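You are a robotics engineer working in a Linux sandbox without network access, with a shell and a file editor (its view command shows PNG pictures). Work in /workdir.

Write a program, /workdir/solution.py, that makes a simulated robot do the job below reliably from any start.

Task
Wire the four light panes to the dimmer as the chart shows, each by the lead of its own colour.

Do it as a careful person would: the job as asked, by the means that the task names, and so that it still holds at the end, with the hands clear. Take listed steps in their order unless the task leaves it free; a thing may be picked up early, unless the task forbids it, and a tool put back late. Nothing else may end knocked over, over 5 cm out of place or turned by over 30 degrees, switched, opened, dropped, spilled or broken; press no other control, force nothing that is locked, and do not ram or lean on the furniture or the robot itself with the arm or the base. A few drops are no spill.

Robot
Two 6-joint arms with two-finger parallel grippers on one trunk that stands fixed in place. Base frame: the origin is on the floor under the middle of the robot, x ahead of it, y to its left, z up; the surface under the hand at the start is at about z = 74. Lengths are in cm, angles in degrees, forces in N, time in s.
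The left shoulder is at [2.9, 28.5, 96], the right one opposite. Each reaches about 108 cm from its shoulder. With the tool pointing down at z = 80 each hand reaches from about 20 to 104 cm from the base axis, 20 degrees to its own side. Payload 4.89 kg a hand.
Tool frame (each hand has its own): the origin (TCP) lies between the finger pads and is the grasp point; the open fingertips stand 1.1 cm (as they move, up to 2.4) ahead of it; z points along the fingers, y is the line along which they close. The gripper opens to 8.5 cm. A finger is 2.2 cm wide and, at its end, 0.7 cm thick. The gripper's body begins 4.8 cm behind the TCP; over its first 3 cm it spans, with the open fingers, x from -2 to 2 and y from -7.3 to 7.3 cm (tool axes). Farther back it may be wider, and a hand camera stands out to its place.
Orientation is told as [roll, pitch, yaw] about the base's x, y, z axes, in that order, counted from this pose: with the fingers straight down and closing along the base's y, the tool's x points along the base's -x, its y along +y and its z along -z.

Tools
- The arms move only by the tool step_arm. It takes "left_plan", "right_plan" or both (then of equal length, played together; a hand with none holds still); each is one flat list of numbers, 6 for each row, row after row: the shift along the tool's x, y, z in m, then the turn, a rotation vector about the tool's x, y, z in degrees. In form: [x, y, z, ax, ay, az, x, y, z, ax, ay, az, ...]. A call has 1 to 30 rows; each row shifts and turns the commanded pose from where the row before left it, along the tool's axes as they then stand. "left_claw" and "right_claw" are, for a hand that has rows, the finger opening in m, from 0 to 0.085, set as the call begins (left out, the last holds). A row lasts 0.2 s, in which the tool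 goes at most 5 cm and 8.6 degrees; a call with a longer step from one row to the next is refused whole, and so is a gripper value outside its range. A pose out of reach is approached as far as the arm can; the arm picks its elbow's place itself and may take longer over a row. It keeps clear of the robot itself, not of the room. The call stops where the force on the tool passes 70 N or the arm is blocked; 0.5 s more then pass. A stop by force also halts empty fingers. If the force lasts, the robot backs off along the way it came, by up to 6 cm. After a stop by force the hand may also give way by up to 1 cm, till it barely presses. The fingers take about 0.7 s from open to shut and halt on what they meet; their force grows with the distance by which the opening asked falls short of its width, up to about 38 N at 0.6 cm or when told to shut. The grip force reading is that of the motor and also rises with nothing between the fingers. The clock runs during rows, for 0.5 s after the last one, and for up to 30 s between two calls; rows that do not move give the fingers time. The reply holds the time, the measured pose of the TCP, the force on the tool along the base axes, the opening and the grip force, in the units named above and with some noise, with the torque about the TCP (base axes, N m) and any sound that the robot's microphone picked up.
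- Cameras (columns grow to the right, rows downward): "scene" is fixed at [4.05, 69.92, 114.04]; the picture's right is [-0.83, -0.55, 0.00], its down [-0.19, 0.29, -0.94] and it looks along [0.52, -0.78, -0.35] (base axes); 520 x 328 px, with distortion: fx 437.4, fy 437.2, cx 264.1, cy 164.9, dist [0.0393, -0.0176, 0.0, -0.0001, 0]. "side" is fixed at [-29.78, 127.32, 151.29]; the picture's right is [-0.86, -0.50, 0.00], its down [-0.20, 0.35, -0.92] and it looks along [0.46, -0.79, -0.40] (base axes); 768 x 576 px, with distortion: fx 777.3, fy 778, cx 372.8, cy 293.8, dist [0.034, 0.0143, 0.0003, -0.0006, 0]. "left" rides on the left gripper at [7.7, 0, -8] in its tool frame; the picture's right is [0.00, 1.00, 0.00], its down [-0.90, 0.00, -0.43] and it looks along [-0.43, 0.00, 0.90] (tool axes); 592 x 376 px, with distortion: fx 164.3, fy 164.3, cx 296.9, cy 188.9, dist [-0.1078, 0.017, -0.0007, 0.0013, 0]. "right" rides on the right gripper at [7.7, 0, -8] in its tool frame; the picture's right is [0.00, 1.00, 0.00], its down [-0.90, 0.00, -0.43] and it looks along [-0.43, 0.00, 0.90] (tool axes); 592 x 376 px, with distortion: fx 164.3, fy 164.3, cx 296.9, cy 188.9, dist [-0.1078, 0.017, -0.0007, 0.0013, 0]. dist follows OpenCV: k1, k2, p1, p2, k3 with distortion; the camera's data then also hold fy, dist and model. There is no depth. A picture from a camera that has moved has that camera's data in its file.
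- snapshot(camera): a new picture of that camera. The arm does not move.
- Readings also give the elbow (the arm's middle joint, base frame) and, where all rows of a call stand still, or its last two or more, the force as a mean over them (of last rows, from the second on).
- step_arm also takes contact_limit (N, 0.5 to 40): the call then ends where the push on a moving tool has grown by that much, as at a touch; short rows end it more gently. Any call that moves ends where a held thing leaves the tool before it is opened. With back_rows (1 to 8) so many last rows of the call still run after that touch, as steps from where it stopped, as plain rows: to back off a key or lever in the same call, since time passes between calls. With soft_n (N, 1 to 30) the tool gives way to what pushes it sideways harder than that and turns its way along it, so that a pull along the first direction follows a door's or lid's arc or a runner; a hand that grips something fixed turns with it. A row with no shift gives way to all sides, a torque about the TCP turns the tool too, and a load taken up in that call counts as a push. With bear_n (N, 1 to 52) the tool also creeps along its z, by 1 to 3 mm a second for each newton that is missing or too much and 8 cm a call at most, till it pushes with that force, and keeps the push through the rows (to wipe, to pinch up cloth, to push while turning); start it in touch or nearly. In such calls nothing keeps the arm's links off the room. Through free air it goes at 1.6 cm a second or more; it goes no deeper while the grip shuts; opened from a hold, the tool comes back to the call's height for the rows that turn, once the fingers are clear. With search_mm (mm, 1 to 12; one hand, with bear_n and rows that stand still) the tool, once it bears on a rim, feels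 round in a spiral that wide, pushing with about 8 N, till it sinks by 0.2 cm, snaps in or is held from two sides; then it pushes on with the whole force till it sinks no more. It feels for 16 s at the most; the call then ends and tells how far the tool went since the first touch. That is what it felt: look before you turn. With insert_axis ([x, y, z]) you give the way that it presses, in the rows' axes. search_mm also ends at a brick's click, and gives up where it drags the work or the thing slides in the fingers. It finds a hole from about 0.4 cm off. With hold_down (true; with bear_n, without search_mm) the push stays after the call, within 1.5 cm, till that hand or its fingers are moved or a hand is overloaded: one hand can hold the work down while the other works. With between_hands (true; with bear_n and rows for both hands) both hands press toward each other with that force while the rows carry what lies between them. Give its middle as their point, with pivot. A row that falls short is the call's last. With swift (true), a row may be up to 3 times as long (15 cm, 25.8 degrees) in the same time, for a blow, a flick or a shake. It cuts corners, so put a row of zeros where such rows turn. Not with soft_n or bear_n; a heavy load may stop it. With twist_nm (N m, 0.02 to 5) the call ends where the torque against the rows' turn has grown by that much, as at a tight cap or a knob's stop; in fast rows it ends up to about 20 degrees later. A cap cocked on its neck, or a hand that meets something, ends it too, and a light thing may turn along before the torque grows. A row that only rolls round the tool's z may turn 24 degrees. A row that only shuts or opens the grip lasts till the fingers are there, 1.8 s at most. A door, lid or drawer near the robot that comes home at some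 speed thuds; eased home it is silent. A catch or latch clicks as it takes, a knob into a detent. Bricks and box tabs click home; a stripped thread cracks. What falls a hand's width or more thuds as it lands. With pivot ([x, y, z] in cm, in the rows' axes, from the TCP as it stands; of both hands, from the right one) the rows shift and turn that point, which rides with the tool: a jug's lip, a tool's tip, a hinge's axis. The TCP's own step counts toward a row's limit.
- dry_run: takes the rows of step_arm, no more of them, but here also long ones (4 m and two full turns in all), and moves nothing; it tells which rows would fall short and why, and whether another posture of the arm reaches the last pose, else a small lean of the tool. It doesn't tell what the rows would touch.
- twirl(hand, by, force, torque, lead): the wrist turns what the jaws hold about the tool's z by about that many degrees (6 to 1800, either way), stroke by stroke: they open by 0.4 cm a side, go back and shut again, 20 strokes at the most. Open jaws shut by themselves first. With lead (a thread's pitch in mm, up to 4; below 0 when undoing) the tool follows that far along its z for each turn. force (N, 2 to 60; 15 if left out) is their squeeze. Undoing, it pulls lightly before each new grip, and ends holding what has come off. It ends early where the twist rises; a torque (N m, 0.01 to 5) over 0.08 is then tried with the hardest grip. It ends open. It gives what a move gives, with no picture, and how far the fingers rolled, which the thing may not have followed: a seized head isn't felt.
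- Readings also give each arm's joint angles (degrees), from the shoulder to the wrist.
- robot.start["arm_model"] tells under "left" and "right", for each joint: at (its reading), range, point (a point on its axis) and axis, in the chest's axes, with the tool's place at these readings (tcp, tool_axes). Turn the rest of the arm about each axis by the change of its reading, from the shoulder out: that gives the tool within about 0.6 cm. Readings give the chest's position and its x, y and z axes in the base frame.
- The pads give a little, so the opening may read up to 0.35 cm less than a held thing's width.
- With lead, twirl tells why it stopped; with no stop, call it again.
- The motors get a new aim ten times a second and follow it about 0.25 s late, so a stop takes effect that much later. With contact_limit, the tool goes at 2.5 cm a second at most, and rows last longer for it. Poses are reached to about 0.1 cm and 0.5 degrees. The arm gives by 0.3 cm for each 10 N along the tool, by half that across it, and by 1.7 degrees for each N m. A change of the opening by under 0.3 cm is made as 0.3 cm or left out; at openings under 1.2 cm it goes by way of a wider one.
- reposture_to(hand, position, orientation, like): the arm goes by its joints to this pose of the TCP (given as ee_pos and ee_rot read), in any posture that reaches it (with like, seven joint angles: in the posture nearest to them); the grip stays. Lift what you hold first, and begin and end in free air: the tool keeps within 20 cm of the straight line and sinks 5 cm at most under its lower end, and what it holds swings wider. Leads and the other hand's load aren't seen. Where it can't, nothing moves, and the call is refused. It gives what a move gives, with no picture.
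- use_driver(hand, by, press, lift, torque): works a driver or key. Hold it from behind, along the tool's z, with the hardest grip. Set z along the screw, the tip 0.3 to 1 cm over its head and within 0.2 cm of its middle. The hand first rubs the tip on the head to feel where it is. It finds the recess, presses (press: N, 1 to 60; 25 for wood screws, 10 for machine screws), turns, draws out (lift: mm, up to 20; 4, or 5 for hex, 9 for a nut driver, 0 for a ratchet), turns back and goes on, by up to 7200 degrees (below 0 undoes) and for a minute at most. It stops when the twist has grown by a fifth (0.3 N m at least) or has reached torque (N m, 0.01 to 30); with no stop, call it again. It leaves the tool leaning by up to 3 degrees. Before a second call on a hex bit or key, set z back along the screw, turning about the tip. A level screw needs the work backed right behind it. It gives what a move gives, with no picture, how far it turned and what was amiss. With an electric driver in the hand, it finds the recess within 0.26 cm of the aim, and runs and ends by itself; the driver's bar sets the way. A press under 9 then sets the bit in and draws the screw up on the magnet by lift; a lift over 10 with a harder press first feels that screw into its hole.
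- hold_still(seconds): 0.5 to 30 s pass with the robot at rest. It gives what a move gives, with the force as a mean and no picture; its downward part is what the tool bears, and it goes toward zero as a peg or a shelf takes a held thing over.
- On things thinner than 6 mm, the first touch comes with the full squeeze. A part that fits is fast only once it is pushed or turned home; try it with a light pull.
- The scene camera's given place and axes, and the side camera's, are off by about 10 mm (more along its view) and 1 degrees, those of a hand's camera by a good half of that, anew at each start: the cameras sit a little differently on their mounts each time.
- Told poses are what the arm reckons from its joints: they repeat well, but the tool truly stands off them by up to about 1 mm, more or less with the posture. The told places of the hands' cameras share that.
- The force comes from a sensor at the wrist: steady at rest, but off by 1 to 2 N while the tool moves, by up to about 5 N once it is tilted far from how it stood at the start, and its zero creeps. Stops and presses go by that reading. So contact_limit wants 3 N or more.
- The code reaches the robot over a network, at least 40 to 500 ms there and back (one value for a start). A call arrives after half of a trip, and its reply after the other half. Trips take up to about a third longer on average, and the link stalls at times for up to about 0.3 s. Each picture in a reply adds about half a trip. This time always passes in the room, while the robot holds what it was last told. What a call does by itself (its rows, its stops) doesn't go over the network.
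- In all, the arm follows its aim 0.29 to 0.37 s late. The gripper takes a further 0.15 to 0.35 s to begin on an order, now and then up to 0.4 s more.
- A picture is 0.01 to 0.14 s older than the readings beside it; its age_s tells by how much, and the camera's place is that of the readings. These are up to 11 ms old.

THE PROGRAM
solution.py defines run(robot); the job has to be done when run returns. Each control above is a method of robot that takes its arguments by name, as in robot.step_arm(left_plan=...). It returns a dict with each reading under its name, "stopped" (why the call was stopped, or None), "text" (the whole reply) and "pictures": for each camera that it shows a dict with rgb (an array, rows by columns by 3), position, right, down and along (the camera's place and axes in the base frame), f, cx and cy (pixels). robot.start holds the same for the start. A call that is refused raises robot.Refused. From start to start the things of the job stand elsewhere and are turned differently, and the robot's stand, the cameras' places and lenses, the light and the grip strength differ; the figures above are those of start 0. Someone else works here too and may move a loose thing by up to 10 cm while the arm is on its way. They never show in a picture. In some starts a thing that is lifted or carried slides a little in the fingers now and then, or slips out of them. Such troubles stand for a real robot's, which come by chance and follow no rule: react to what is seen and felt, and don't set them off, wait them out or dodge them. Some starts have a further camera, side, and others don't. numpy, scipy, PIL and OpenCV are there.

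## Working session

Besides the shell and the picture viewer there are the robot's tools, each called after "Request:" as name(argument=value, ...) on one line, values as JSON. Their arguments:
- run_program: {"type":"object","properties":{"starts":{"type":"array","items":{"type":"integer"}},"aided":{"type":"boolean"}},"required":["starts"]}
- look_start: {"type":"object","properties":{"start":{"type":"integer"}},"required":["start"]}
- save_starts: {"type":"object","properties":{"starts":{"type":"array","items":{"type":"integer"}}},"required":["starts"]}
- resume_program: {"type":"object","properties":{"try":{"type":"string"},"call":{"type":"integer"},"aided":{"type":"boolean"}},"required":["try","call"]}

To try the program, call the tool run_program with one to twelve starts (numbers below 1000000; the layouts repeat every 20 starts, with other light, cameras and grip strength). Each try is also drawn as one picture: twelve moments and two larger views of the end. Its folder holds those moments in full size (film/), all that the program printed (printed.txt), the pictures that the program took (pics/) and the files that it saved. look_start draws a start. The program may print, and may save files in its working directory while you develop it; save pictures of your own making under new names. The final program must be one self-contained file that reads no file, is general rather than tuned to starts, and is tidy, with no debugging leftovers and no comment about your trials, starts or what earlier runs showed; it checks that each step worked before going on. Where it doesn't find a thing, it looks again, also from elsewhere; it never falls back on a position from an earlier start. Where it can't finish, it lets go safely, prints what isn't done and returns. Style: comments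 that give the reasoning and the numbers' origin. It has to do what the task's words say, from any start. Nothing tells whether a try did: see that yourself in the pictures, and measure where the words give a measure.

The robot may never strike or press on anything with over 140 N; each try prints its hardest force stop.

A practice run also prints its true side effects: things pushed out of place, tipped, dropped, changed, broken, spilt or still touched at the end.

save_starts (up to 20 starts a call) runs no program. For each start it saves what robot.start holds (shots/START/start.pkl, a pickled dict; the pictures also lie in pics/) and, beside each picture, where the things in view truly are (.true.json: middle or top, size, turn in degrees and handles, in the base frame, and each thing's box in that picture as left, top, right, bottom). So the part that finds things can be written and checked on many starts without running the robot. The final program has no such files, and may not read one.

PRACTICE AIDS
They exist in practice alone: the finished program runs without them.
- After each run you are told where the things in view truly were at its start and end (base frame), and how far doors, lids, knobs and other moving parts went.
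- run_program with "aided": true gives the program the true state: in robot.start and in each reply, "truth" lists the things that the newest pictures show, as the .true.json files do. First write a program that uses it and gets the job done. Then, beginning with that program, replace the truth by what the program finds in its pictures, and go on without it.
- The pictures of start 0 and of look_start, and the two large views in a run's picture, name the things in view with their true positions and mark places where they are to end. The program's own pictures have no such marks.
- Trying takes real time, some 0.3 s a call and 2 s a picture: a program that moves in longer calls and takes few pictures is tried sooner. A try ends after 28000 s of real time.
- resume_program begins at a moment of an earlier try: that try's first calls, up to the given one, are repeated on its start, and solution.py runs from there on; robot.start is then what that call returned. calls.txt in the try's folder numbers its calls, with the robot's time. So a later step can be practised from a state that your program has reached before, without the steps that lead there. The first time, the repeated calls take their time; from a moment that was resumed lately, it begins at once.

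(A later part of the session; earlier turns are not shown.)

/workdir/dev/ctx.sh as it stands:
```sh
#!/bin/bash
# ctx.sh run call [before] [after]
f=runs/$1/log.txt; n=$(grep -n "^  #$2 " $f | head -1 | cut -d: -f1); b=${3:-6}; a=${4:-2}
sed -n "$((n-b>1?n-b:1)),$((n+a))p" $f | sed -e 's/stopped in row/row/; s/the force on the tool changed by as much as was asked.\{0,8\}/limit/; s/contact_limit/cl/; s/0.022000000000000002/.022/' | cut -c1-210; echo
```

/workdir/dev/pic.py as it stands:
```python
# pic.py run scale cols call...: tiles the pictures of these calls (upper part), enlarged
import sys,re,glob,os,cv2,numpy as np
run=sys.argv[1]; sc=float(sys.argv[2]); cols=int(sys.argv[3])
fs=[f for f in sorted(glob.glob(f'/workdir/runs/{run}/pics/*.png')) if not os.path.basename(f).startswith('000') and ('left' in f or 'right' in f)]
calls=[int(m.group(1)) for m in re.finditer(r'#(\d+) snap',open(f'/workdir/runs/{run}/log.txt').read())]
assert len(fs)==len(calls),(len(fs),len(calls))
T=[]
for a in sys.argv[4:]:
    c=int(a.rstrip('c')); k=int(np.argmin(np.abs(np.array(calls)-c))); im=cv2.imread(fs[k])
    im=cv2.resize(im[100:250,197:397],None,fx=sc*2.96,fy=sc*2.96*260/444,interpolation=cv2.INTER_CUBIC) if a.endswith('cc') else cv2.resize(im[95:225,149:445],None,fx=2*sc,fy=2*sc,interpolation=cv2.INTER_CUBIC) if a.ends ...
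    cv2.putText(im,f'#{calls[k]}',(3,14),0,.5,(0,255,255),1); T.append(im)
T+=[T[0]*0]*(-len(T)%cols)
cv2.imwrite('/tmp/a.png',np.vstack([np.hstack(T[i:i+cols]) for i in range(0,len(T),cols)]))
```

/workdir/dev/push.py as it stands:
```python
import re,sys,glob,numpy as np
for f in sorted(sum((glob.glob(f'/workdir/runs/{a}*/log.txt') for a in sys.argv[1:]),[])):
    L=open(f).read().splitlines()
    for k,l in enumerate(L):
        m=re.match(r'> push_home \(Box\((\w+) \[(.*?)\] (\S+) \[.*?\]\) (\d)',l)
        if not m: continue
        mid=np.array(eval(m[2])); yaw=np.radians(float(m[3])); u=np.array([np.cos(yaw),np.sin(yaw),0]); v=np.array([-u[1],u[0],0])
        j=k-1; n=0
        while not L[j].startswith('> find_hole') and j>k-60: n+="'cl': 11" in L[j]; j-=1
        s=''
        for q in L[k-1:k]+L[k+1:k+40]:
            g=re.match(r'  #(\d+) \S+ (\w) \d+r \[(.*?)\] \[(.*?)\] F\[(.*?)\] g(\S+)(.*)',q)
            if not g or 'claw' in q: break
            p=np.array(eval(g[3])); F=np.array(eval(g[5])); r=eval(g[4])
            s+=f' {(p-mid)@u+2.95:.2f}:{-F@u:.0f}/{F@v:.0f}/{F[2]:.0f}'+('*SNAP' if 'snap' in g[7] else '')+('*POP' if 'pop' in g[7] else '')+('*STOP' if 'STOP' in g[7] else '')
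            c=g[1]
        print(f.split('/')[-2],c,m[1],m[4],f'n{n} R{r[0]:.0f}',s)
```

Request:
run_program(starts=[1,2,3,5,6,7])

```text
start 1: the program ran to its end; ended at 1193 s after 535 calls; force stops 1, the hardest at 70 N; side effects: none; picture: runs/016_start1/film.png
truly, at the start (base frame, cm): green lead middle [42.3, -21.2, 74.3]; green plug middle [45.2, -7.3, 74.5], turned 158.0 degrees; green plug middle [50.0, -8.4, 74.5], turned -15.0 degrees; amber lead middle [25.0, 18.3, 74.1]; amber plug middle [29.0, 4.3, 74.5], turned -155.0 degrees; amber plug middle [33.3, 6.4, 74.5], turned -155.0 degrees; red lead middle [44.5, 23.8, 74.2]; red plug middle [43.1, 9.3, 74.5], turned 18.0 degrees; red plug middle [47.9, 9.6, 74.5], turned 9.0 degrees; blue lead middle [38.0, -16.1, 74.3]; blue plug middle [35.1, -1.9, 74.5], turned -178.0 degrees; blue plug middle [39.8, -1.6, 74.5], turned -177.0 degrees; red and blue screen middle [58.4, -23.3, 83.9], turned -85.0 degrees; green and amber screen middle [60.1, 23.0, 83.9], turned -95.0 degrees; brass thumb nut middle [60.5, 40.0, 74.7], turned 90.0 degrees; dimmer middle [59.9, -0.2, 77.3], turned -89.0 degrees
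truly, at the end (base frame, cm): green lead middle [47.5, -10.8, 75.8]; green plug middle [46.3, -2.9, 74.6], turned 11.0 degrees; green plug middle [54.2, 2.0, 78.2], turned -86.0 degrees; amber lead middle [41.8, 5.8, 75.9]; amber plug middle [54.4, -7.2, 78.2], turned -90.0 degrees; amber plug middle [54.6, 18.2, 78.2], turned 91.0 degrees; red lead middle [42.3, -8.6, 76.1]; red plug middle [52.4, -18.7, 78.2], turned -87.0 degrees; red plug middle [54.1, 6.6, 78.2], turned 93.0 degrees; blue lead middle [43.9, -14.9, 76.2]; blue plug middle [54.4, -2.6, 78.2], turned 83.0 degrees; blue plug middle [53.2, -28.8, 78.2], turned -85.0 degrees
#229 take: the fingers shut to 0.32 cm, which is not the plug's width
#280 push_home: the plug did not latch
#337 take: the fingers shut to 0.32 cm, which is not the plug's width
#355 take: the fingers shut to 0.36 cm, which is not the plug's width
#407 take: the fingers shut to 0.29 cm, which is not the plug's width
#425 take: the fingers shut to 0.36 cm, which is not the plug's width
#441 take: the fingers shut to 0.29 cm, which is not the plug's width
#457 take: the fingers shut to 0.29 cm, which is not the plug's width
#473 take: the fingers shut to 0.29 cm, which is not the plug's width
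#525 aim: the plug is not where it was
Giving up: no plug was found that can be taken
Not done: the green lead in its pane's socket.
calls 535 real 1132

start 2: the program ran to its end; ended at 721 s after 338 calls; force stops 0; side effects: none; picture: runs/016_start2/film.png
truly, at the start (base frame, cm): green lead middle [43.0, -26.3, 74.3]; green plug middle [46.3, -12.1, 74.5], turned 158.0 degrees; green plug middle [50.7, -13.9, 74.5], turned 156.0 degrees; amber lead middle [37.0, 20.1, 74.3]; amber plug middle [28.5, 8.0, 74.5], turned 155.0 degrees; amber plug middle [33.2, 6.2, 74.5], turned 159.0 degrees; red lead middle [42.8, 15.1, 74.2]; red plug middle [40.5, 0.8, 74.5], turned 4.0 degrees; red plug middle [45.3, 0.7, 74.5], turned 10.0 degrees; blue lead middle [39.9, -23.7, 74.3]; blue plug middle [29.9, -13.0, 74.5], turned 34.0 degrees; blue plug middle [34.0, -10.4, 74.5], turned 34.0 degrees; green and amber screen middle [56.0, 24.8, 83.9], turned -100.0 degrees; red and blue screen middle [61.0, -24.0, 83.9], turned -90.0 degrees; brass thumb nut middle [60.5, 40.0, 74.7], turned 90.0 degrees; wiring chart middle [77.0, 8.6, 91.3], turned -91.0 degrees
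truly, at the end (base frame, cm): green lead middle [41.6, 17.1, 76.4]; green plug middle [51.4, 30.8, 78.2], turned -99.0 degrees; green plug middle [52.0, 3.1, 78.2], turned -87.0 degrees; amber lead middle [38.9, 7.8, 75.9]; amber plug middle [51.6, -6.1, 78.2], turned -91.0 degrees; amber plug middle [49.7, 20.7, 78.2], turned 58.0 degrees; red lead middle [41.2, -5.7, 75.9]; red plug middle [55.4, -18.9, 78.2], turned -97.0 degrees; red plug middle [52.1, 7.7, 78.2], turned 89.0 degrees; blue lead middle [41.7, -15.8, 75.8]; blue plug middle [51.8, -1.5, 78.2], turned 87.0 degrees; blue plug middle [55.3, -29.1, 78.2], turned 89.0 degrees
All four panes are wired as the chart shows.
calls 338 real 861

start 3: the program ran to its end; ended at 759 s after 372 calls; force stops 0; side effects: none; picture: runs/016_start3/film.png
truly, at the start (base frame, cm): green lead middle [41.9, -18.9, 74.2]; green plug middle [40.2, -4.4, 74.5], turned 143.0 degrees; green plug middle [45.0, -4.6, 74.5], turned 2.0 degrees; amber lead middle [38.5, 22.4, 74.3]; amber plug middle [31.2, 9.6, 74.5], turned 151.0 degrees; amber plug middle [36.2, 8.2, 74.5], turned 162.0 degrees; red lead middle [46.1, 24.7, 74.2]; red plug middle [43.2, 10.6, 74.5], turned 3.0 degrees; red plug middle [47.9, 10.2, 74.5], turned 2.0 degrees; blue lead middle [31.6, -25.6, 74.2]; blue plug middle [31.0, -11.1, 74.5], turned 144.0 degrees; blue plug middle [35.8, -11.7, 74.5], turned -4.0 degrees; green and amber screen middle [57.7, 23.8, 83.9], turned -96.0 degrees; red and blue screen middle [58.2, -24.3, 83.9], turned -88.0 degrees; brass thumb nut middle [60.5, 40.0, 74.7], turned 90.0 degrees; dimmer middle [58.5, -0.4, 77.3], turned -92.0 degrees
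truly, at the end (base frame, cm): green lead middle [39.3, 17.1, 76.0]; green plug middle [52.6, 29.4, 78.2], turned -93.0 degrees; green plug middle [51.4, 3.6, 78.2], turned -92.0 degrees; amber lead middle [38.5, 7.6, 75.8]; amber plug middle [50.9, -5.6, 78.2], turned -94.0 degrees; amber plug middle [51.6, 19.3, 78.2], turned -96.0 degrees; red lead middle [42.8, -0.7, 76.6]; red plug middle [52.5, -19.4, 78.2], turned -91.0 degrees; red plug middle [51.6, 8.2, 78.2], turned 88.0 degrees; blue lead middle [39.8, -15.6, 75.9]; blue plug middle [51.1, -1.1, 78.2], turned 88.0 degrees; blue plug middle [52.8, -29.6, 78.2], turned 90.0 degrees
#231 carry: the right hand did not arrive: row 7 (right hand): limit
All four panes are wired as the chart shows.
calls 372 real 925

start 5: the program ran to its end; ended at 846 s after 385 calls; force stops 0; side effects: none; picture: runs/016_start5/film.png
truly, at the start (base frame, cm): green lead middle [45.7, -25.3, 74.2]; green plug middle [38.9, -13.3, 74.5], turned -164.0 degrees; green plug middle [42.8, -10.6, 74.5], turned 36.0 degrees; amber lead middle [41.0, 15.0, 74.2]; amber plug middle [31.6, 3.9, 74.5], turned -18.0 degrees; amber plug middle [35.7, 1.5, 74.5], turned -26.0 degrees; red lead middle [52.3, 21.6, 74.2]; red plug middle [49.2, 7.3, 74.5], turned 47.0 degrees; red plug middle [54.0, 7.1, 74.5], turned 0.0 degrees; blue lead middle [23.8, -25.9, 73.9]; blue plug middle [25.8, -11.5, 74.5], turned -18.0 degrees; blue plug middle [30.4, -13.0, 74.5], turned -18.0 degrees; green and amber screen middle [56.1, 24.9, 84.0], turned -67.0 degrees; red and blue screen middle [58.4, -23.4, 83.9], turned -88.0 degrees; dimmer middle [61.0, 0.0, 77.3], turned -90.0 degrees; brass thumb nut middle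 [60.5, 40.0, 74.7], turned 90.0 degrees
truly, at the end (base frame, cm): green lead middle [41.9, 11.0, 76.4]; green plug middle [48.6, 27.4, 78.2], turned -67.0 degrees; green plug middle [55.4, 2.3, 78.2], turned -89.0 degrees; amber lead middle [41.9, 4.6, 77.1]; amber plug middle [55.4, -6.9, 78.2], turned -83.0 degrees; amber plug middle [52.6, 18.0, 78.2], turned -68.0 degrees; red lead middle [45.5, 0.0, 76.2]; red plug middle [52.7, -18.4, 78.2], turned -166.0 degrees; red plug middle [55.4, 6.9, 78.2], turned 90.0 degrees; blue lead middle [41.6, -15.0, 76.1]; blue plug middle [55.3, -2.3, 78.2], turned 96.0 degrees; blue plug middle [53.0, -28.6, 78.2], turned -88.0 degrees
#282 take: the fingers did not get down to the plug
All four panes are wired as the chart shows.
calls 385 real 903

start 6: the program ran to its end; ended at 829 s after 412 calls; force stops 0; side effects: none; picture: runs/016_start6/film.png
truly, at the start (base frame, cm): green lead middle [48.5, -19.1, 74.3]; green plug middle [47.3, -5.6, 74.6], turned -109.0 degrees; green plug middle [52.1, -4.2, 74.6], turned -178.0 degrees; amber lead middle [36.8, 27.0, 74.2]; amber plug middle [34.6, 12.6, 74.5], turned 14.0 degrees; amber plug middle [39.4, 12.6, 74.5], turned 5.0 degrees; red lead middle [48.0, 26.5, 74.2]; red plug middle [45.5, 12.1, 74.5], turned 13.0 degrees; red plug middle [50.3, 12.1, 74.5], turned 5.0 degrees; blue lead middle [48.9, -7.6, 74.2]; blue plug middle [38.4, 2.5, 74.5], turned 37.0 degrees; blue plug middle [42.3, 5.4, 74.5], turned 42.0 degrees; red and blue screen middle [61.6, -23.9, 83.9], turned -98.0 degrees; green and amber screen middle [63.4, 24.4, 83.9], turned -103.0 degrees; dimmer middle [62.2, 0.2, 77.3], turned -95.0 degrees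; brass thumb nut middle [65.5, 40.0, 74.7], turned 90.0 degrees
truly, at the end (base frame, cm): green lead middle [47.8, 18.3, 75.6]; green plug middle [58.4, 30.8, 78.0], turned -26.0 degrees; green plug middle [56.9, 3.1, 78.2], turned 85.0 degrees; amber lead middle [44.1, 8.3, 75.7]; amber plug middle [56.1, -6.1, 78.2], turned -97.0 degrees; amber plug middle [56.8, 20.8, 78.2], turned -108.0 degrees; red lead middle [44.5, -3.1, 75.8]; red plug middle [56.7, -18.1, 78.2], turned 82.0 degrees; red plug middle [57.3, 7.6, 78.2], turned 86.0 degrees; blue lead middle [49.4, -6.6, 74.2]; blue plug middle [41.9, 5.7, 74.5], turned -153.0 degrees; blue plug middle [43.0, 6.0, 74.5], turned -151.0 degrees
#119 aim: the plug cannot be taken squarely after all
#354 aim: the plug is not where it was
Giving up: no plug was found that can be taken
Not done: the blue lead in dimmer socket 3; the blue lead in its pane's socket.
calls 412 real 885

start 7: the program ran to its end; ended at 926 s after 373 calls; force stops 0; side effects: none; picture: runs/016_start7/film.png
truly, at the start (base frame, cm): green lead middle [35.0, -25.4, 74.3]; green plug middle [39.4, -11.8, 74.5], turned 160.0 degrees; green plug middle [43.9, -13.5, 74.5], turned 145.0 degrees; amber lead middle [25.5, 28.4, 74.2]; amber plug middle [28.0, 14.0, 74.5], turned -161.0 degrees; amber plug middle [32.5, 15.7, 74.5], turned -161.0 degrees; red lead middle [52.7, 18.1, 74.2]; red plug middle [46.5, 5.0, 74.5], turned -2.0 degrees; red plug middle [51.1, 3.6, 74.5], turned -12.0 degrees; blue lead middle [33.3, -18.5, 74.2]; blue plug middle [30.8, -3.6, 74.5], turned 175.0 degrees; blue plug middle [35.5, -4.7, 74.5], turned 0.0 degrees; green and amber screen middle [57.0, 22.8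, 84.0], turned -79.0 degrees; red and blue screen middle [53.1, -23.7, 83.9], turned -91.0 degrees; wiring chart middle [78.8, -8.1, 91.3], turned -79.0 degrees; dimmer middle [59.2, -1.0, 77.3], turned -95.0 degrees
truly, at the end (base frame, cm): green lead middle [42.5, 12.4, 76.0]; green plug middle [53.9, 1.8, 78.2], turned -93.0 degrees; green plug middle [50.3, 26.7, 78.2], turned -78.0 degrees; amber lead middle [39.7, 4.3, 75.9]; amber plug middle [53.1, -7.4, 78.2], turned 81.0 degrees; amber plug middle [52.4, 16.7, 78.2], turned -79.0 degrees; red lead middle [41.8, 0.0, 75.5]; red plug middle [47.7, -18.5, 78.2], turned -106.0 degrees; red plug middle [54.2, 6.4, 78.2], turned 85.0 degrees; blue lead middle [38.3, -14.1, 75.6]; blue plug middle [53.5, -2.8, 78.2], turned 83.0 degrees; blue plug middle [47.5, -28.7, 78.2], turned -90.0 degrees
All four panes are wired as the chart shows.
calls 373 real 964
```

```bash
cd /workdir; python dev/push.py 016 | awk '{printf "%s %s %s %s %s %s ", $1,$2,$3,$4,$5,$6; if (NF>14) {for(i=7;i<=NF;i++) printf "%s ", $i; print ""} else print $7,"..",$(NF-1),$NF}' | cut -c10-330
```

```text
1 65 white 1 n1 R-12 0.73:4/2/-2 .. 0.94:12/2/0 1.30:8/1/-1*SNAP
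1 100 white 0 n1 R-12 0.78:5/2/-0 .. 0.98:13/3/2 1.29:8/3/0*SNAP
1 136 red 0 n1 R0 0.78:4/-1/-1 .. 1.04:14/1/1 1.40:9/2/-1*SNAP
1 172 red 1 n1 R-0 0.87:3/-1/-2 .. 1.14:14/-1/2 1.50:9/-1/0*SNAP
1 208 white 2 n1 R12 0.83:2/-1/2 .. 1.09:13/-2/4 1.41:9/-2/1*SNAP
1 280 green 1 n1 R-0 0.78:4/2/-4 0.81:6/1/-4 0.85:9/1/-3 0.91:12/-1/-2 1.01:15/-1/-2 1.07:17/-3/-2 1.19:16/-1/-2 1.56:-1/-1/3*STOP 0.13:-0/1/1 0.33:0/0/1 0.44:1/1/1 0.58:2/1/1 0.66:4/1/1 0.75:6/1/2 1.01:3/1/1 1.08:6/2/1 1.15:8/0/2 1.32:8/-0/1 1.54:8/-0/1 1.62:8/-2/2 1.81:9/-2/2 1.96:9/-2/2 2.06:10/-4/2 -0.58:-0/0/0 
1 318 green 1 n1 R0 0.84:5/2/-2 .. 1.09:14/0/0 1.48:10/-1/-2*SNAP
1 388 white 3 n1 R-0 0.86:3/3/-1 .. 1.13:13/1/2 1.47:9/2/0*SNAP
2 65 white 1 n1 R-12 0.78:7/2/-0 .. 0.98:15/2/2 1.35:9/2/0*SNAP
2 101 green 0 n1 R-0 0.88:4/1/-0 .. 1.16:15/2/2 1.54:9/2/0*SNAP
2 137 white 0 n1 R0 0.77:4/2/-0 .. 1.06:15/1/2 1.47:11/2/-0*SNAP
2 172 red 0 n1 R0 0.86:6/3/2 .. 1.08:14/4/4 1.42:9/4/3*SNAP
2 209 red 1 n1 R-0 0.83:6/1/-1 .. 1.31:14/1/2 1.64:9/2/0*SNAP
2 245 white 2 n1 R12 0.90:4/2/-1 .. 1.20:14/3/2 1.51:9/2/0*SNAP
2 288 green 1 n2 R0 0.71:4/2/-1 0.80:6/2/-0 1.03:4/2/-1 1.11:6/2/-0 1.16:8/3/-0 1.23:11/0/2 1.31:14/-1/3 1.36:16/1/3 1.77:12/2/0*SNAP 
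2 324 white 3 n1 R12 0.93:3/2/-2 .. 1.28:15/0/2 1.58:9/1/0*SNAP
3 65 white 0 n1 R-12 0.82:6/0/2 .. 1.02:15/1/3 1.38:10/-1/2*SNAP
3 100 white 1 n1 R-12 0.88:8/3/0 .. 1.05:15/4/2 1.47:9/3/1*SNAP
3 136 red 0 n1 R0 0.86:5/1/-1 .. 1.11:14/1/1 1.49:10/1/1*SNAP
3 173 green 0 n1 R0 0.74:4/1/-3 .. 1.21:16/2/-0 1.49:9/1/-2*SNAP
3 210 white 3 n1 R12 0.70:6/-2/0 .. 1.24:16/-3/2 1.60:9/-1/1*SNAP
3 268 red 1 n1 R-0 0.88:5/-2/-0 .. 1.38:9/-2/1 1.50:9/-3/1*SNAP
3 303 white 2 n1 R12 0.85:5/0/-3 .. 1.04:13/-0/1 1.35:9/-1/1*SNAP
3 358 green 1 n1 R-0 0.84:5/-0/-3 .. 1.12:15/-2/-1 1.48:9/-1/-2*SNAP
5 67 red 0 n1 R0 0.89:4/-2/0 .. 1.18:16/-0/3 1.54:10/0/1*SNAP
5 122 white 0 n1 R-12 0.97:5/-5/-1 .. 1.23:15/-4/2 1.62:10/-5/1*SNAP
5 158 white 1 n1 R-12 0.92:4/-2/-1 .. 1.18:16/-2/0 1.53:9/-1/-0*SNAP
5 193 green 1 n1 R0 0.84:5/0/-2 .. 1.07:14/-2/1 1.43:9/-2/1*SNAP
5 229 red 1 n1 R0 0.85:4/0/-1 .. 1.17:14/-1/3 1.58:9/-0/1*SNAP
5 263 white 3 n1 R0 0.84:8/0/1 .. 0.95:13/-0/2 1.32:9/0/1*SNAP
5 315 white 2 n1 R12 0.88:6/-2/0 .. 1.06:15/-2/4 1.36:10/-2/1*SNAP
5 371 green 0 n1 R0 0.90:4/-3/-1 .. 1.17:13/-5/2 1.52:9/-3/0*SNAP
6 67 white 0 n1 R-12 0.90:5/-0/-2 .. 1.17:16/-1/2 1.53:10/-0/1*SNAP
6 104 green 0 n1 R-0 0.70:9/-3/2 .. 0.96:20/-1/5 0.53:-3/-3/0*SNAP
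6 151 green 1 n1 R-0 0.81:5/-1/-0 .. 1.07:15/-4/2 1.48:9/-3/0*SNAP
6 187 white 3 n1 R12 0.85:4/0/1 .. 1.14:16/-2/3 1.52:9/-0/2*SNAP
6 228 red 0 n2 R0 0.81:3/-2/-2 .. 1.19:16/1/2 1.54:9/-1/0*SNAP
6 283 white 1 n1 R-12 0.89:6/-1/1 .. 1.17:17/2/5 1.54:10/0/1*SNAP
7 65 red 0 n1 R0 0.81:6/2/1 .. 1.00:15/2/2 1.36:9/0/-0*SNAP
7 123 white 0 n2 R-12 0.78:6/2/-0 .. 1.02:16/2/2 1.29:10/2/0*SNAP
7 159 white 1 n1 R-12 0.87:5/1/1 .. 1.14:16/2/3 1.50:10/-0/1*SNAP
7 215 green 0 n1 R0 0.83:7/3/4 .. 1.27:13/3/1 1.51:10/3/1*SNAP
7 250 red 1 n1 R-0 0.75:8/-2/2 .. 0.96:16/-3/4 1.33:9/-3/2*SNAP
7 288 green 1 n1 R-0 0.92:3/-6/1 .. 1.29:16/-6/3 1.71:10/-6/2*SNAP
7 323 white 2 n1 R12 0.70:6/-5/-0 .. 0.91:14/-5/0 1.31:10/-3/-2*SNAP
7 359 white 3 n1 R-0 0.94:5/-3/-1 .. 1.20:15/-4/2 1.62:10/-4/1*SNAP
```

```bash
cd /workdir; grep -h "^< choose\|TROUBLE in take\|TROUBLE in plug_in\|^> put_down" runs/016_start1/log.txt | cut -c1-130; dev/ctx.sh 016_start1 229 9 1;  dev/ctx.sh 016_start1 337 9 1; grep "STOP" runs/016_start1/log.txt | grep -v ": limit" | cut -c1-200
```

```text
< choose Grasp(left green [49.89,-8.77] h69 s0.98 to=('white', 1) [49.81,-9.00,76.47] [0,0,69] o2.2) 
< choose Grasp(left red [47.91,10.02] h-87 s0.98 to=('white', 0) [47.90,10.27,76.47] [0,0,-87] o2.2) 
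< choose Grasp(left red [43.26,5.30] h-36 s0.98 to=('red', 0) [43.06,5.45,76.47] [0,0,-36] o2.2) 
< choose Grasp(right blue [39.80,-1.81] h94 s0.98 to=('red', 1) [39.82,-2.06,76.47] [0,0,94] o2.2) 
< choose Grasp(right blue [35.10,-2.15] h94 s0.95 to=('white', 2) [35.12,-2.40,76.47] [0,0,94] o2.2) 
< choose Grasp(left green [46.73,-8.18] h96 s0.85 to=('green', 0) [46.76,-8.43,76.47] [0,0,96] o2.2) 
! TROUBLE in take : the fingers shut to 0.32 cm, which is not the plug's width
< choose Grasp(right amber [33.27,6.68] h-64 s0.98 to=('green', 1) [33.16,6.90,76.47] [0,0,-64] o2.2) 
! TROUBLE in plug_in : the plug did not latch
> put_down ()
< choose Grasp(right amber [43.81,18.34] h-9 s0.97 to=('green', 1) [43.56,18.38,76.47] [0,0,-9] o2.2) 
< choose Grasp(left green [47.09,-8.04] h99 s0.83 to=None [47.24,-9.02,76.47] [0,0,-81] o2.2) 
! TROUBLE in take : the fingers shut to 0.32 cm, which is not the plug's width
< choose Grasp(left green [47.52,-10.38] h-81 s0.84 to=('green', 0) [47.48,-10.13,76.47] [0,0,-81] o2.2) 
! TROUBLE in take : the fingers shut to 0.36 cm, which is not the plug's width
< choose Grasp(right amber [29.18,4.37] h-84 s0.97 to=('white', 3) [29.15,4.62,76.47] [0,0,-84] o2.2) 
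< choose Grasp(left green [47.53,-10.22] h-81 s0.83 to=None [47.71,-11.30,76.47] [0,0,-81] o2.2) 
! TROUBLE in take : the fingers shut to 0.29 cm, which is not the plug's width
< choose Grasp(left green [47.39,-9.67] h99 s0.83 to=('green', 0) [47.43,-9.92,76.47] [0,0,99] o2.2) 
! TROUBLE in take : the fingers shut to 0.36 cm, which is not the plug's width
< choose Grasp(left green [47.54,-9.72] h99 s0.81 to=None [47.54,-9.72,76.47] [0,0,74] o2.8) 
! TROUBLE in take : the fingers shut to 0.29 cm, which is not the plug's width
< choose Grasp(left green [47.75,-10.83] h93 s0.84 to=None [47.80,-11.83,76.47] [0,0,-62] o2.8) 
! TROUBLE in take : the fingers shut to 0.29 cm, which is not the plug's width
< choose Grasp(left green [48.59,-13.75] h-80 s0.83 to=None [48.41,-12.77,76.47] [0,0,-54] o2.8) 
! TROUBLE in take : the fingers shut to 0.29 cm, which is not the plug's width
< choose None 
< choose None 
< choose None 
< choose None 
< choose None 
< choose Grasp(left green [49.12,-14.14] h-69 s0.72 to=None [48.83,-13.37,76.70] [0,-20,-69] o2.2) 
! TROUBLE in take : the plug is not where it was
< choose None 
  #222 t519/576 L 15r [46.74,-8.48,84.96] [-0.1,0.1,95.9] F[0.8,0.1,1.3] g2.16 {'left_claw': 0.022} 
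  #223 snap left
< aim Grasp(left green [46.82,-8.97] h96 s0.66 to=('green', 0) [46.84,-9.22,76.47] [0,0,96] o2.2) 
  #224 t522/578 L 3r [46.82,-9.21,80.52] [-0.1,0.1,95.9] F[0.8,0.7,1.0] g2.16 {'cl': 6} 
  #225 snap left
< aim Grasp(left green [46.91,-9.77] h93 s0.71 to=('green', 0) [46.92,-10.02,76.47] [0,0,93] o2.2) 
  #226 t525/580 L 2r [46.89,-10.00,77.24] [0.0,0.0,93.0] F[1.2,0.8,0.8] g2.16 {'cl': 6} 
  #227 t527/581 L 4r [46.92,-10.05,76.46] [0.0,0.0,93.0] F[1.2,-0.1,0.5] g2.16 {'cl': 4} 
  #228 t529/583 L 1r [46.92,-10.05,76.45] [0.0,0.0,93.0] F[0.9,0.4,0.9] g0.32 {'left_claw': 0.0} 
  #229 t530/585 L 1r [46.92,-10.05,76.45] [0.0,0.0,93.0] F[0.9,0.2,0.6] g2.21 {'left_claw': 0.022} 
! TROUBLE in take : the fingers shut to 0.32 cm, which is not the plug's width

< choose Grasp(left green [47.09,-8.04] h99 s0.83 to=None [47.24,-9.02,76.47] [0,0,-81] o2.2) 
> take (Grasp(left green [47.09,-8.04] h99 s0.83 to=None [47.24,-9.02,76.47] [0,0,-81] o2.2))
  #331 t762/808 R 11r [35.89,-38.01,117.84] [0.2,0.3,-0.2] F[0.4,0.9,0.6] g0.0 {'right_claw': 0.0} 
  #332 t766/809 L 13r [47.17,-9.01,84.99] [0.0,-0.1,-81.1] F[0.1,0.7,1.0] g2.21 {'left_claw': 0.022} 
  #333 snap left
< aim Grasp(left green [47.11,-8.84] h99 s0.67 to=None [47.27,-9.83,76.47] [0,0,-81] o2.2) 
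  #334 t770/813 L 3r [47.28,-9.80,77.25] [0.0,-0.1,-81.1] F[-0.3,1.0,0.9] g2.21 {'cl': 6} 
  #335 t772/813 L 4r [47.26,-9.83,76.46] [0.0,-0.1,-81.1] F[0.1,1.0,0.8] g2.21 {'cl': 4} 
  #336 t774/816 L 1r [47.26,-9.83,76.45] [0.0,-0.1,-81.1] F[0.2,0.8,0.7] g0.32 {'left_claw': 0.0} 
  #337 t776/817 L 1r [47.25,-9.83,76.45] [0.0,-0.1,-81.1] F[0.3,0.8,0.6] g2.23 {'left_claw': 0.022} 
! TROUBLE in take : the fingers shut to 0.32 cm, which is not the plug's width

  #264 t613/667 R 2r [53.72,18.40,80.00] [-0.1,0.7,-5.5] F[1.3,-1.0,2.9] g1.08  STOP row 2 (left hand): the force on the tool passed its limit at 70 N (the readings are from a
```

```bash
cd /workdir; python dev/pic.py 016_start1 1.2 2 41 42 76 77 219 220 223c 225c
```

```text
(no output)
```

View /tmp/a.png

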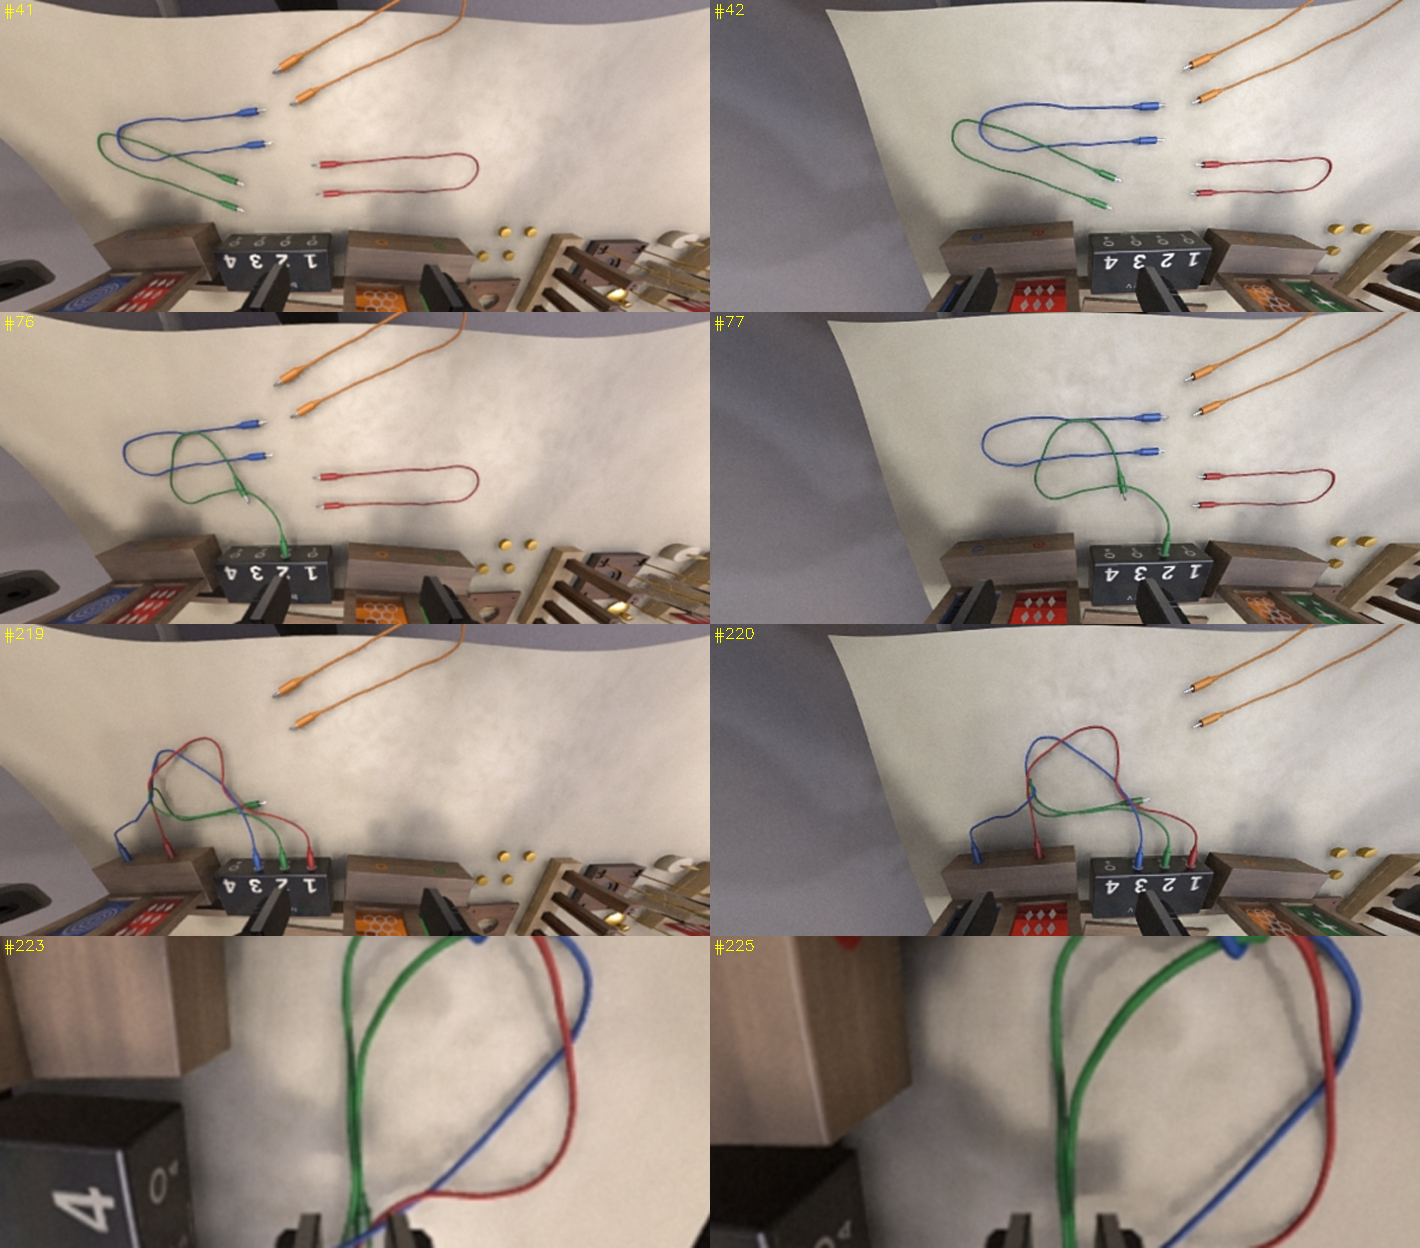

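```bash
cd /workdir; ls runs/016_start6/pics | head -8; dev/ctx.sh 016_start6 104 26 4 | cut -c1-170; grep -n "^104\b\|^ *104" runs/016_start6/calls.txt | cut -c1-400;  dev/ctx.sh 016_start1 264 8 1 | cut -c1-260; grep -n "follow_box True Box(white" runs/016_start3/log.txt | awk '{print $1,$5,$6,$7}' | tr '\n' ' '
```

```text
000_left.json
000_left.png
000_right.json
000_right.png
000_scene.json
000_scene.png
000_side.json
000_side.png
< aim Grasp(left green [47.23,-5.81] h81 s0.92 to=('green', 0) [47.19,-6.06,76.47] [0,0,81] o2.2) 
  #85 t164/156 L 2r [47.10,-5.98,77.23] [-0.2,-0.2,80.6] F[-0.9,-0.7,-0.3] g2.16 {'cl': 6} 
  #86 t166/157 L 2r [47.24,-6.06,77.23] [0.3,0.0,81.1] F[-0.7,0.3,0.1] g2.16 {'cl': 8} 
  #87 t167/158 L 4r [47.17,-6.08,76.53] [0.3,0.0,81.1] F[-0.7,-0.4,-0.3] g2.16 {'cl': 4} 
  #88 t169/159 L 1r [47.19,-6.07,76.54] [0.0,-0.1,81.1] F[-0.6,-0.2,0.4] g1.07 {'left_claw': 0.0} 
> plug_in (Box(green [59.03,25.52,78.27] -13.4 []) 0)
  #89 t190/201 L 21r [50.68,35.27,90.48] [0.2,-30.2,-13.5] F[-0.7,-0.6,-1.2] g1.07 {'cl': 9.49} 
  #90 snap left
< follow_box True Box(green [59.07,25.52,78.26] -13.5 [])
> hold_box (Box(green [59.07,25.52,78.26] -13.5 []) 0)
  #91 t196/209 R 20r [59.33,19.55,85.73] [-7.6,-32.7,43.2] F[-1.4,1.1,0.1] g0.0 {'right_claw': 0.0} 
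  #92 t198/210 R 1r [59.14,19.52,83.36] [-8.1,-32.5,43.9] F[-1.0,1.1,0.4] g0.0 {'cl': 6} 
  #93 t199/211 R 7r [59.21,19.52,83.30] [-8.1,-32.5,43.9] F[-0.6,1.2,0.8] g0.0 {'cl': 4} STOP row 3 (right hand): limit
  #94 t201/213 R 5r [59.13,19.50,83.24] [-8.4,-33.9,44.1] F[-5.5,-4.9,42.6] g0.0 {'bear_n': 45.0, 'hold_down': True, 'insert_axis': [0.538, 0.118, 0.835]} 
< hold_box 0.00 
  #95 t206/222 L 4r [55.95,34.14,86.70] [0.0,-29.8,-13.3] F[-1.1,0.1,-0.1] g1.07 {'cl': 6.536} 
  #96 snap left
> find_hole (Box(green [59.11,25.54,78.28] -13.5 []) 0 0.00)
  #97 t210/234 L 7r [56.67,31.41,80.16] [-0.1,-0.4,-13.7] F[-0.3,0.2,0.1] g1.07 {'cl': 9.48} 
  #98 t211/236 L 1r [56.98,31.35,80.22] [0.2,0.2,-13.7] F[-0.3,0.0,-0.5] g1.07 {'cl': 12} 
  #99 t215/242 L 13r [58.10,30.96,80.28] [-0.4,0.2,-13.5] F[-9.2,-0.9,1.8] g1.07 {'cl': 11} 
> push_home (Box(green [59.11,25.54,78.28] -13.5 []) 0)
  #100 t216/245 L 2r [58.13,30.93,80.28] [-0.2,0.3,-13.3] F[-10.1,1.6,3.1] g1.07  
  #101 t217/246 L 2r [58.18,30.95,80.27] [-0.3,0.4,-13.4] F[-13.2,1.6,3.6] g1.07  
  #102 t218/247 L 2r [58.28,30.91,80.27] [-0.2,0.6,-13.3] F[-17.0,3.8,4.7] g1.07  
  #103 t220/249 L 2r [58.35,30.91,80.26] [-0.3,0.7,-13.4] F[-19.6,3.4,4.6] g1.07  
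  #104 t222/252 L 6r [57.94,31.05,80.20] [-0.3,-0.4,-13.5] F[2.3,-3.3,0.2] g1.07   heard: snap
  #105 t223/254 L 1r [57.84,31.10,80.15] [0.0,0.2,-13.5] F[0.1,0.2,-0.8] g2.25 {'left_claw': 0.022} 
  #106 t225/256 L 3r [57.80,31.17,82.66] [0.0,0.2,-13.5] F[0.2,0.2,-0.5] g2.25  
  #107 t226/256 R 3r [59.29,19.53,85.18] [-8.3,-32.4,43.9] F[-1.2,0.9,-0.5] g0.0  
  #108 t228/257 L 1r [54.87,31.77,84.95] [-0.1,0.1,-13.5] F[0.2,-0.1,-0.4] g2.25  

104:104 221.8 s step_arm
  #257 t604/657 R 13r [52.95,18.50,79.94] [0.1,0.3,-5.5] F[-3.4,2.4,-3.8] g1.08 {'cl': 11} 
> push_home (Box(green [55.57,23.40,78.26] -5.2 []) 1)
  #258 t605/658 R 2r [52.98,18.50,79.94] [0.1,0.4,-5.5] F[-6.3,1.5,-3.7] g1.08  
  #259 t606/659 R 2r [53.02,18.50,79.93] [0.1,0.5,-5.5] F[-8.9,1.9,-2.9] g1.08  
  #260 t608/660 R 2r [53.08,18.51,79.93] [0.0,0.7,-5.6] F[-12.0,0.2,-2.1] g1.08  
  #261 t609/662 R 2r [53.18,18.51,79.93] [0.0,0.8,-5.5] F[-14.6,0.8,-1.8] g1.08  
  #262 t610/663 R 2r [53.24,18.51,79.96] [-0.1,0.9,-5.6] F[-17.2,-1.2,-2.0] g1.08  
  #263 t612/665 R 2r [53.35,18.47,79.96] [0.0,0.9,-5.5] F[-16.1,0.7,-1.8] g1.08  
  #264 t613/667 R 2r [53.72,18.40,80.00] [-0.1,0.7,-5.5] F[1.3,-1.0,2.9] g1.08  STOP row 2 (left hand): the force on the tool passed its limit at 70 N (the readings are from a
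  #265 t616/671 R 7r [52.29,18.50,79.99] [-0.1,0.7,-5.5] F[0.1,0.6,0.6] g1.08  

42:< [53.99,-0.31,78.28] -1.9 []) 68:< [54.04,-0.32,78.27] -2.0 []) 96:< [54.03,-0.32,78.26] -1.9 [0]) 122:< [54.07,-0.33,78.26] -2.0 [0]) 150:< [54.07,-0.28,78.26] -2.0 [0, 205:< [54.07,-0.30,78.25] -2.0 [0, 260:< [54.04,-0.30,78.26] -1.9 [0, 284:< [54.01,-0.34,78.27] -1.9 [0, 314:< [54.12,-0.32,78.26] -2.0 [0, 350:< [52.37,1.19,78.27] -2.0 [0, 403:< [52.37,1.18,78.25] -2.0 [0, 427:< [52.35,1.14,78.27] -2.0 [0, 455:< [52.29,1.18,78.27] -2.0 [0, 483:< [52.29,1.18,78.27] -2.0 [0, 535:< [52.29,1.18,78.27] -2.0 [0, 
```

```bash
cd /workdir; python dev/pic.py 016_start6 1.2 2 41 42 111 112 111c 115c 292 293
```

```text
(no output)
```

View /tmp/a.png

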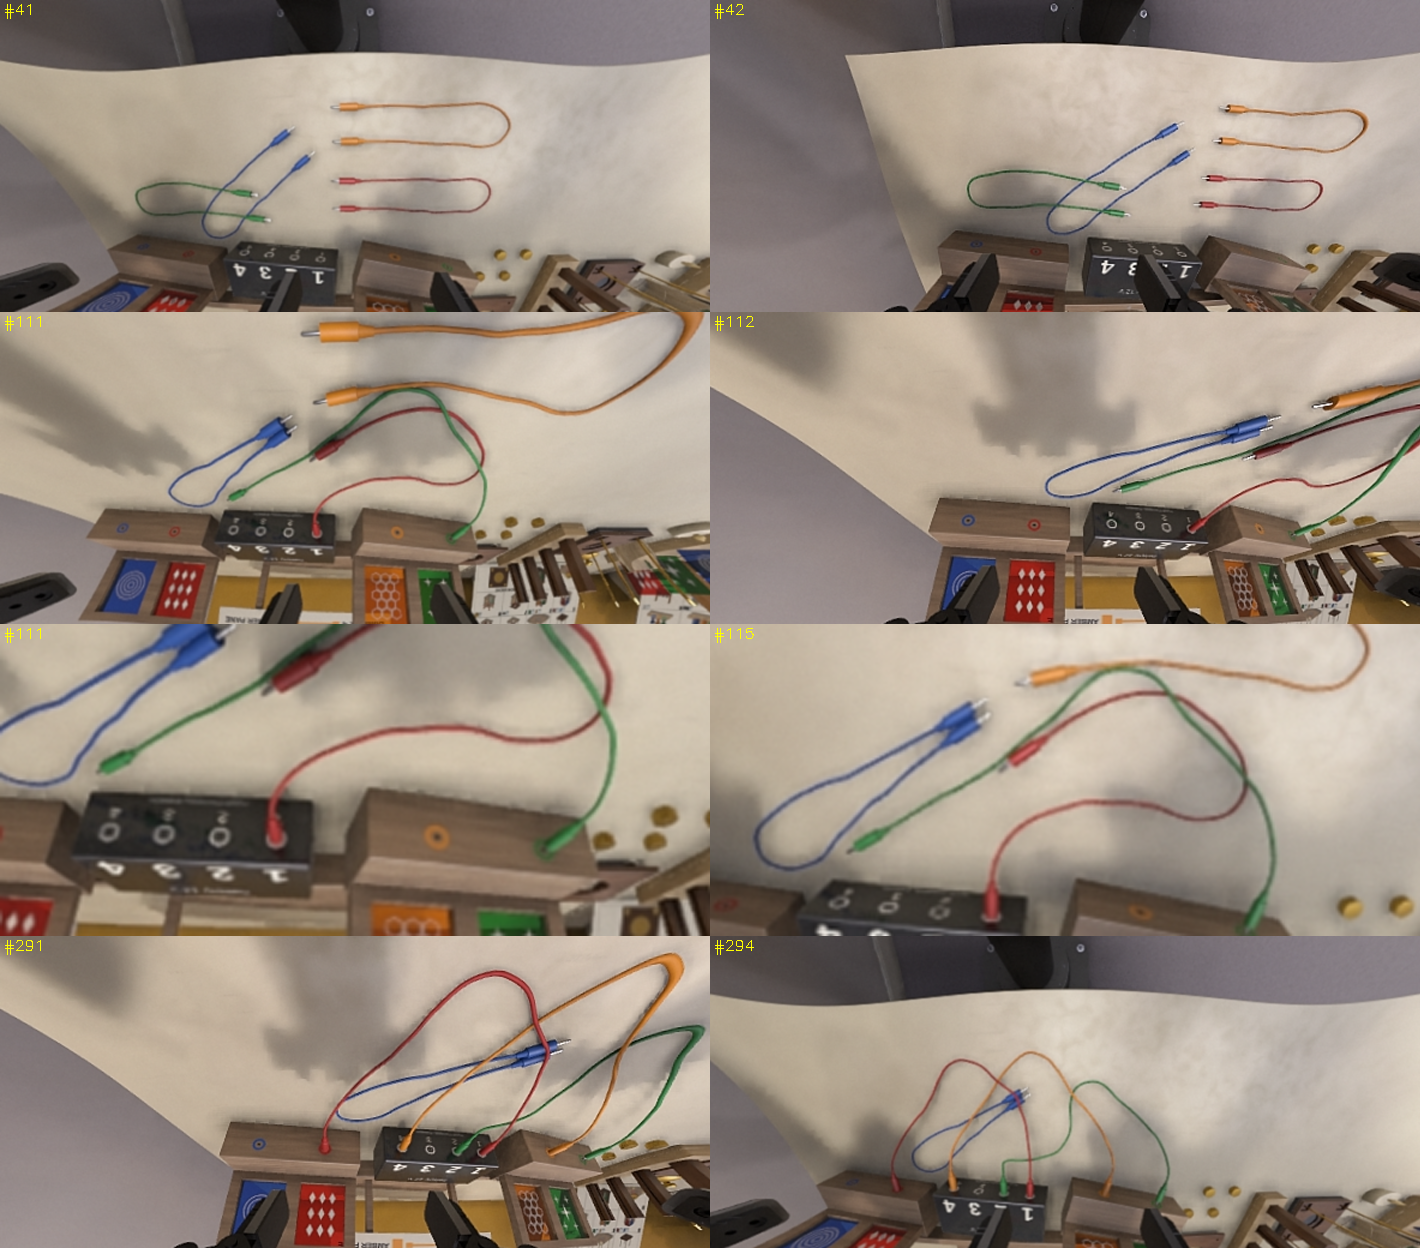

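```bash
cd /workdir; sed -n '314,352p' runs/016_start3/log.txt | cut -c1-150; python dev/pic.py 016_start3 1.2 2 221 222 240 241
```

```text
< follow_box True Box(white [54.12,-0.32,78.26] -2.0 [0, 1, 3])
< follow_box True Box(red [53.62,-24.45,78.27] 1.8 [0])
< follow_box True Box(green [53.12,24.24,78.27] -5.6 [0])
  #219 t444/525 R 8r [47.04,-14.25,98.04] [-0.1,0.3,0.0] F[-0.1,-0.1,0.0] g8.53 {'right_claw': 0.085} 
  #220 t446/526 L 7r [46.98,13.65,98.04] [0.0,0.0,0.0] F[-0.2,0.1,-0.9] g8.53 {'left_claw': 0.085} 
  #221 snap left
  #222 snap right
< pairings ((Plug(amber [45.47,5.79,74.55] h15 s0.88) green 1))
< pairings ((Plug(blue [35.70,-12.73,74.55] h84 s0.88) red 1) (Plug(blue [31.01,-11.69,74.55] h82 s0.95) white 2))
< choose Grasp(right amber [45.47,5.79] h15 s0.88 to=('green', 1) [45.23,5.72,76.47] [0,0,15] o2.2) 
> take (Grasp(right amber [45.47,5.79] h15 s0.88 to=('green', 1) [45.23,5.72,76.47] [0,0,15] o2.2))
  #223 t450/531 L 11r [36.00,38.07,117.92] [-0.1,-0.2,-0.1] F[-0.2,-0.9,-0.5] g0.0 {'left_claw': 0.0} 
  #224 t453/532 R 8r [45.28,5.68,84.86] [0.0,-0.3,14.7] F[0.5,-0.3,0.0] g2.24 {'right_claw': 0.022} 
  #225 snap right
< aim Grasp(right amber [45.45,5.88] h14 s0.73 to=('green', 1) [45.21,5.82,76.47] [0,0,14] o2.2) 
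  #226 t456/534 R 3r [45.22,5.85,80.56] [-0.1,0.3,13.7] F[-0.1,0.1,0.2] g2.24 {'cl': 6} 
  #227 snap right
< aim Grasp(right amber [45.39,5.92] h15 s0.72 to=('green', 1) [45.15,5.85,76.47] [0,0,15] o2.2) 
  #228 t458/538 R 2r [45.14,5.81,77.26] [-0.1,-0.1,14.6] F[0.6,0.0,0.6] g2.24 {'cl': 6} 
  #229 t459/540 R 4r [45.14,5.83,76.48] [-0.1,-0.1,15.2] F[0.0,0.0,-0.1] g2.24 {'cl': 4} 
  #230 t461/543 R 1r [45.15,5.83,76.49] [-0.1,-0.1,15.2] F[0.0,-0.3,-0.2] g1.08 {'right_claw': 0.0} 
> plug_in (Box(green [53.12,24.24,78.27] -5.6 [0]) 1)
  #231 t468/562 R 12r [43.85,11.16,87.26] [0.1,-13.4,5.5] F[3.6,-3.6,-6.7] g1.08 {'cl': 9.49} STOP row 7 (right hand): limit
! TROUBLE in carry : the right hand did not arrive: stopped in row 7 (right hand): the force on the tool changed by as much as was asked; the commande
! TROUBLE in plug_in : the right hand did not arrive: stopped in row 7 (right hand): the force on the tool changed by as much as was asked; the comman
  #232 t469/564 L 3r [36.03,37.95,118.00] [0.0,-0.2,-0.1] F[0.4,-0.5,-0.6] g0.0 {'left_claw': 0.0} 
> put_down ()
  #233 t477/587 R 5r [41.75,15.20,77.81] [0.2,-0.2,5.9] F[0.7,-1.0,-0.3] g1.08 {'cl': 7.83} 
  #234 t479/594 R 7r [41.90,15.17,76.57] [0.2,-0.2,5.9] F[0.5,-1.5,0.0] g1.08 {'cl': 4} 
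  #235 t481/597 R 1r [41.91,15.16,76.58] [0.1,0.3,5.9] F[0.0,-0.9,-0.1] g2.24 {'right_claw': 0.022} 
  #236 t482/600 R 3r [41.97,15.10,84.88] [-0.3,-0.1,5.9] F[2.9,-4.0,-3.1] g2.28  
> look_over ((47 14 24))
  #237 t485/604 R 11r [38.07,-14.23,91.05] [0.1,-39.8,0.0] F[-0.1,0.3,2.0] g8.53 {'right_claw': 0.085} 
  #238 t488/605 L 12r [38.03,13.66,90.96] [-0.1,-39.7,0.2] F[-0.1,0.6,-0.8] g8.53 {'left_claw': 0.085} 
  #239 snap left
  #240 snap right
< follow_box True Box(white [52.37,1.19,78.27] -2.0 [0, 1, 3])
< follow_box True Box(red [53.67,-24.44,78.27] 1.8 [0])
< follow_box True Box(green [53.11,24.23,78.28] -5.6 [0])
```

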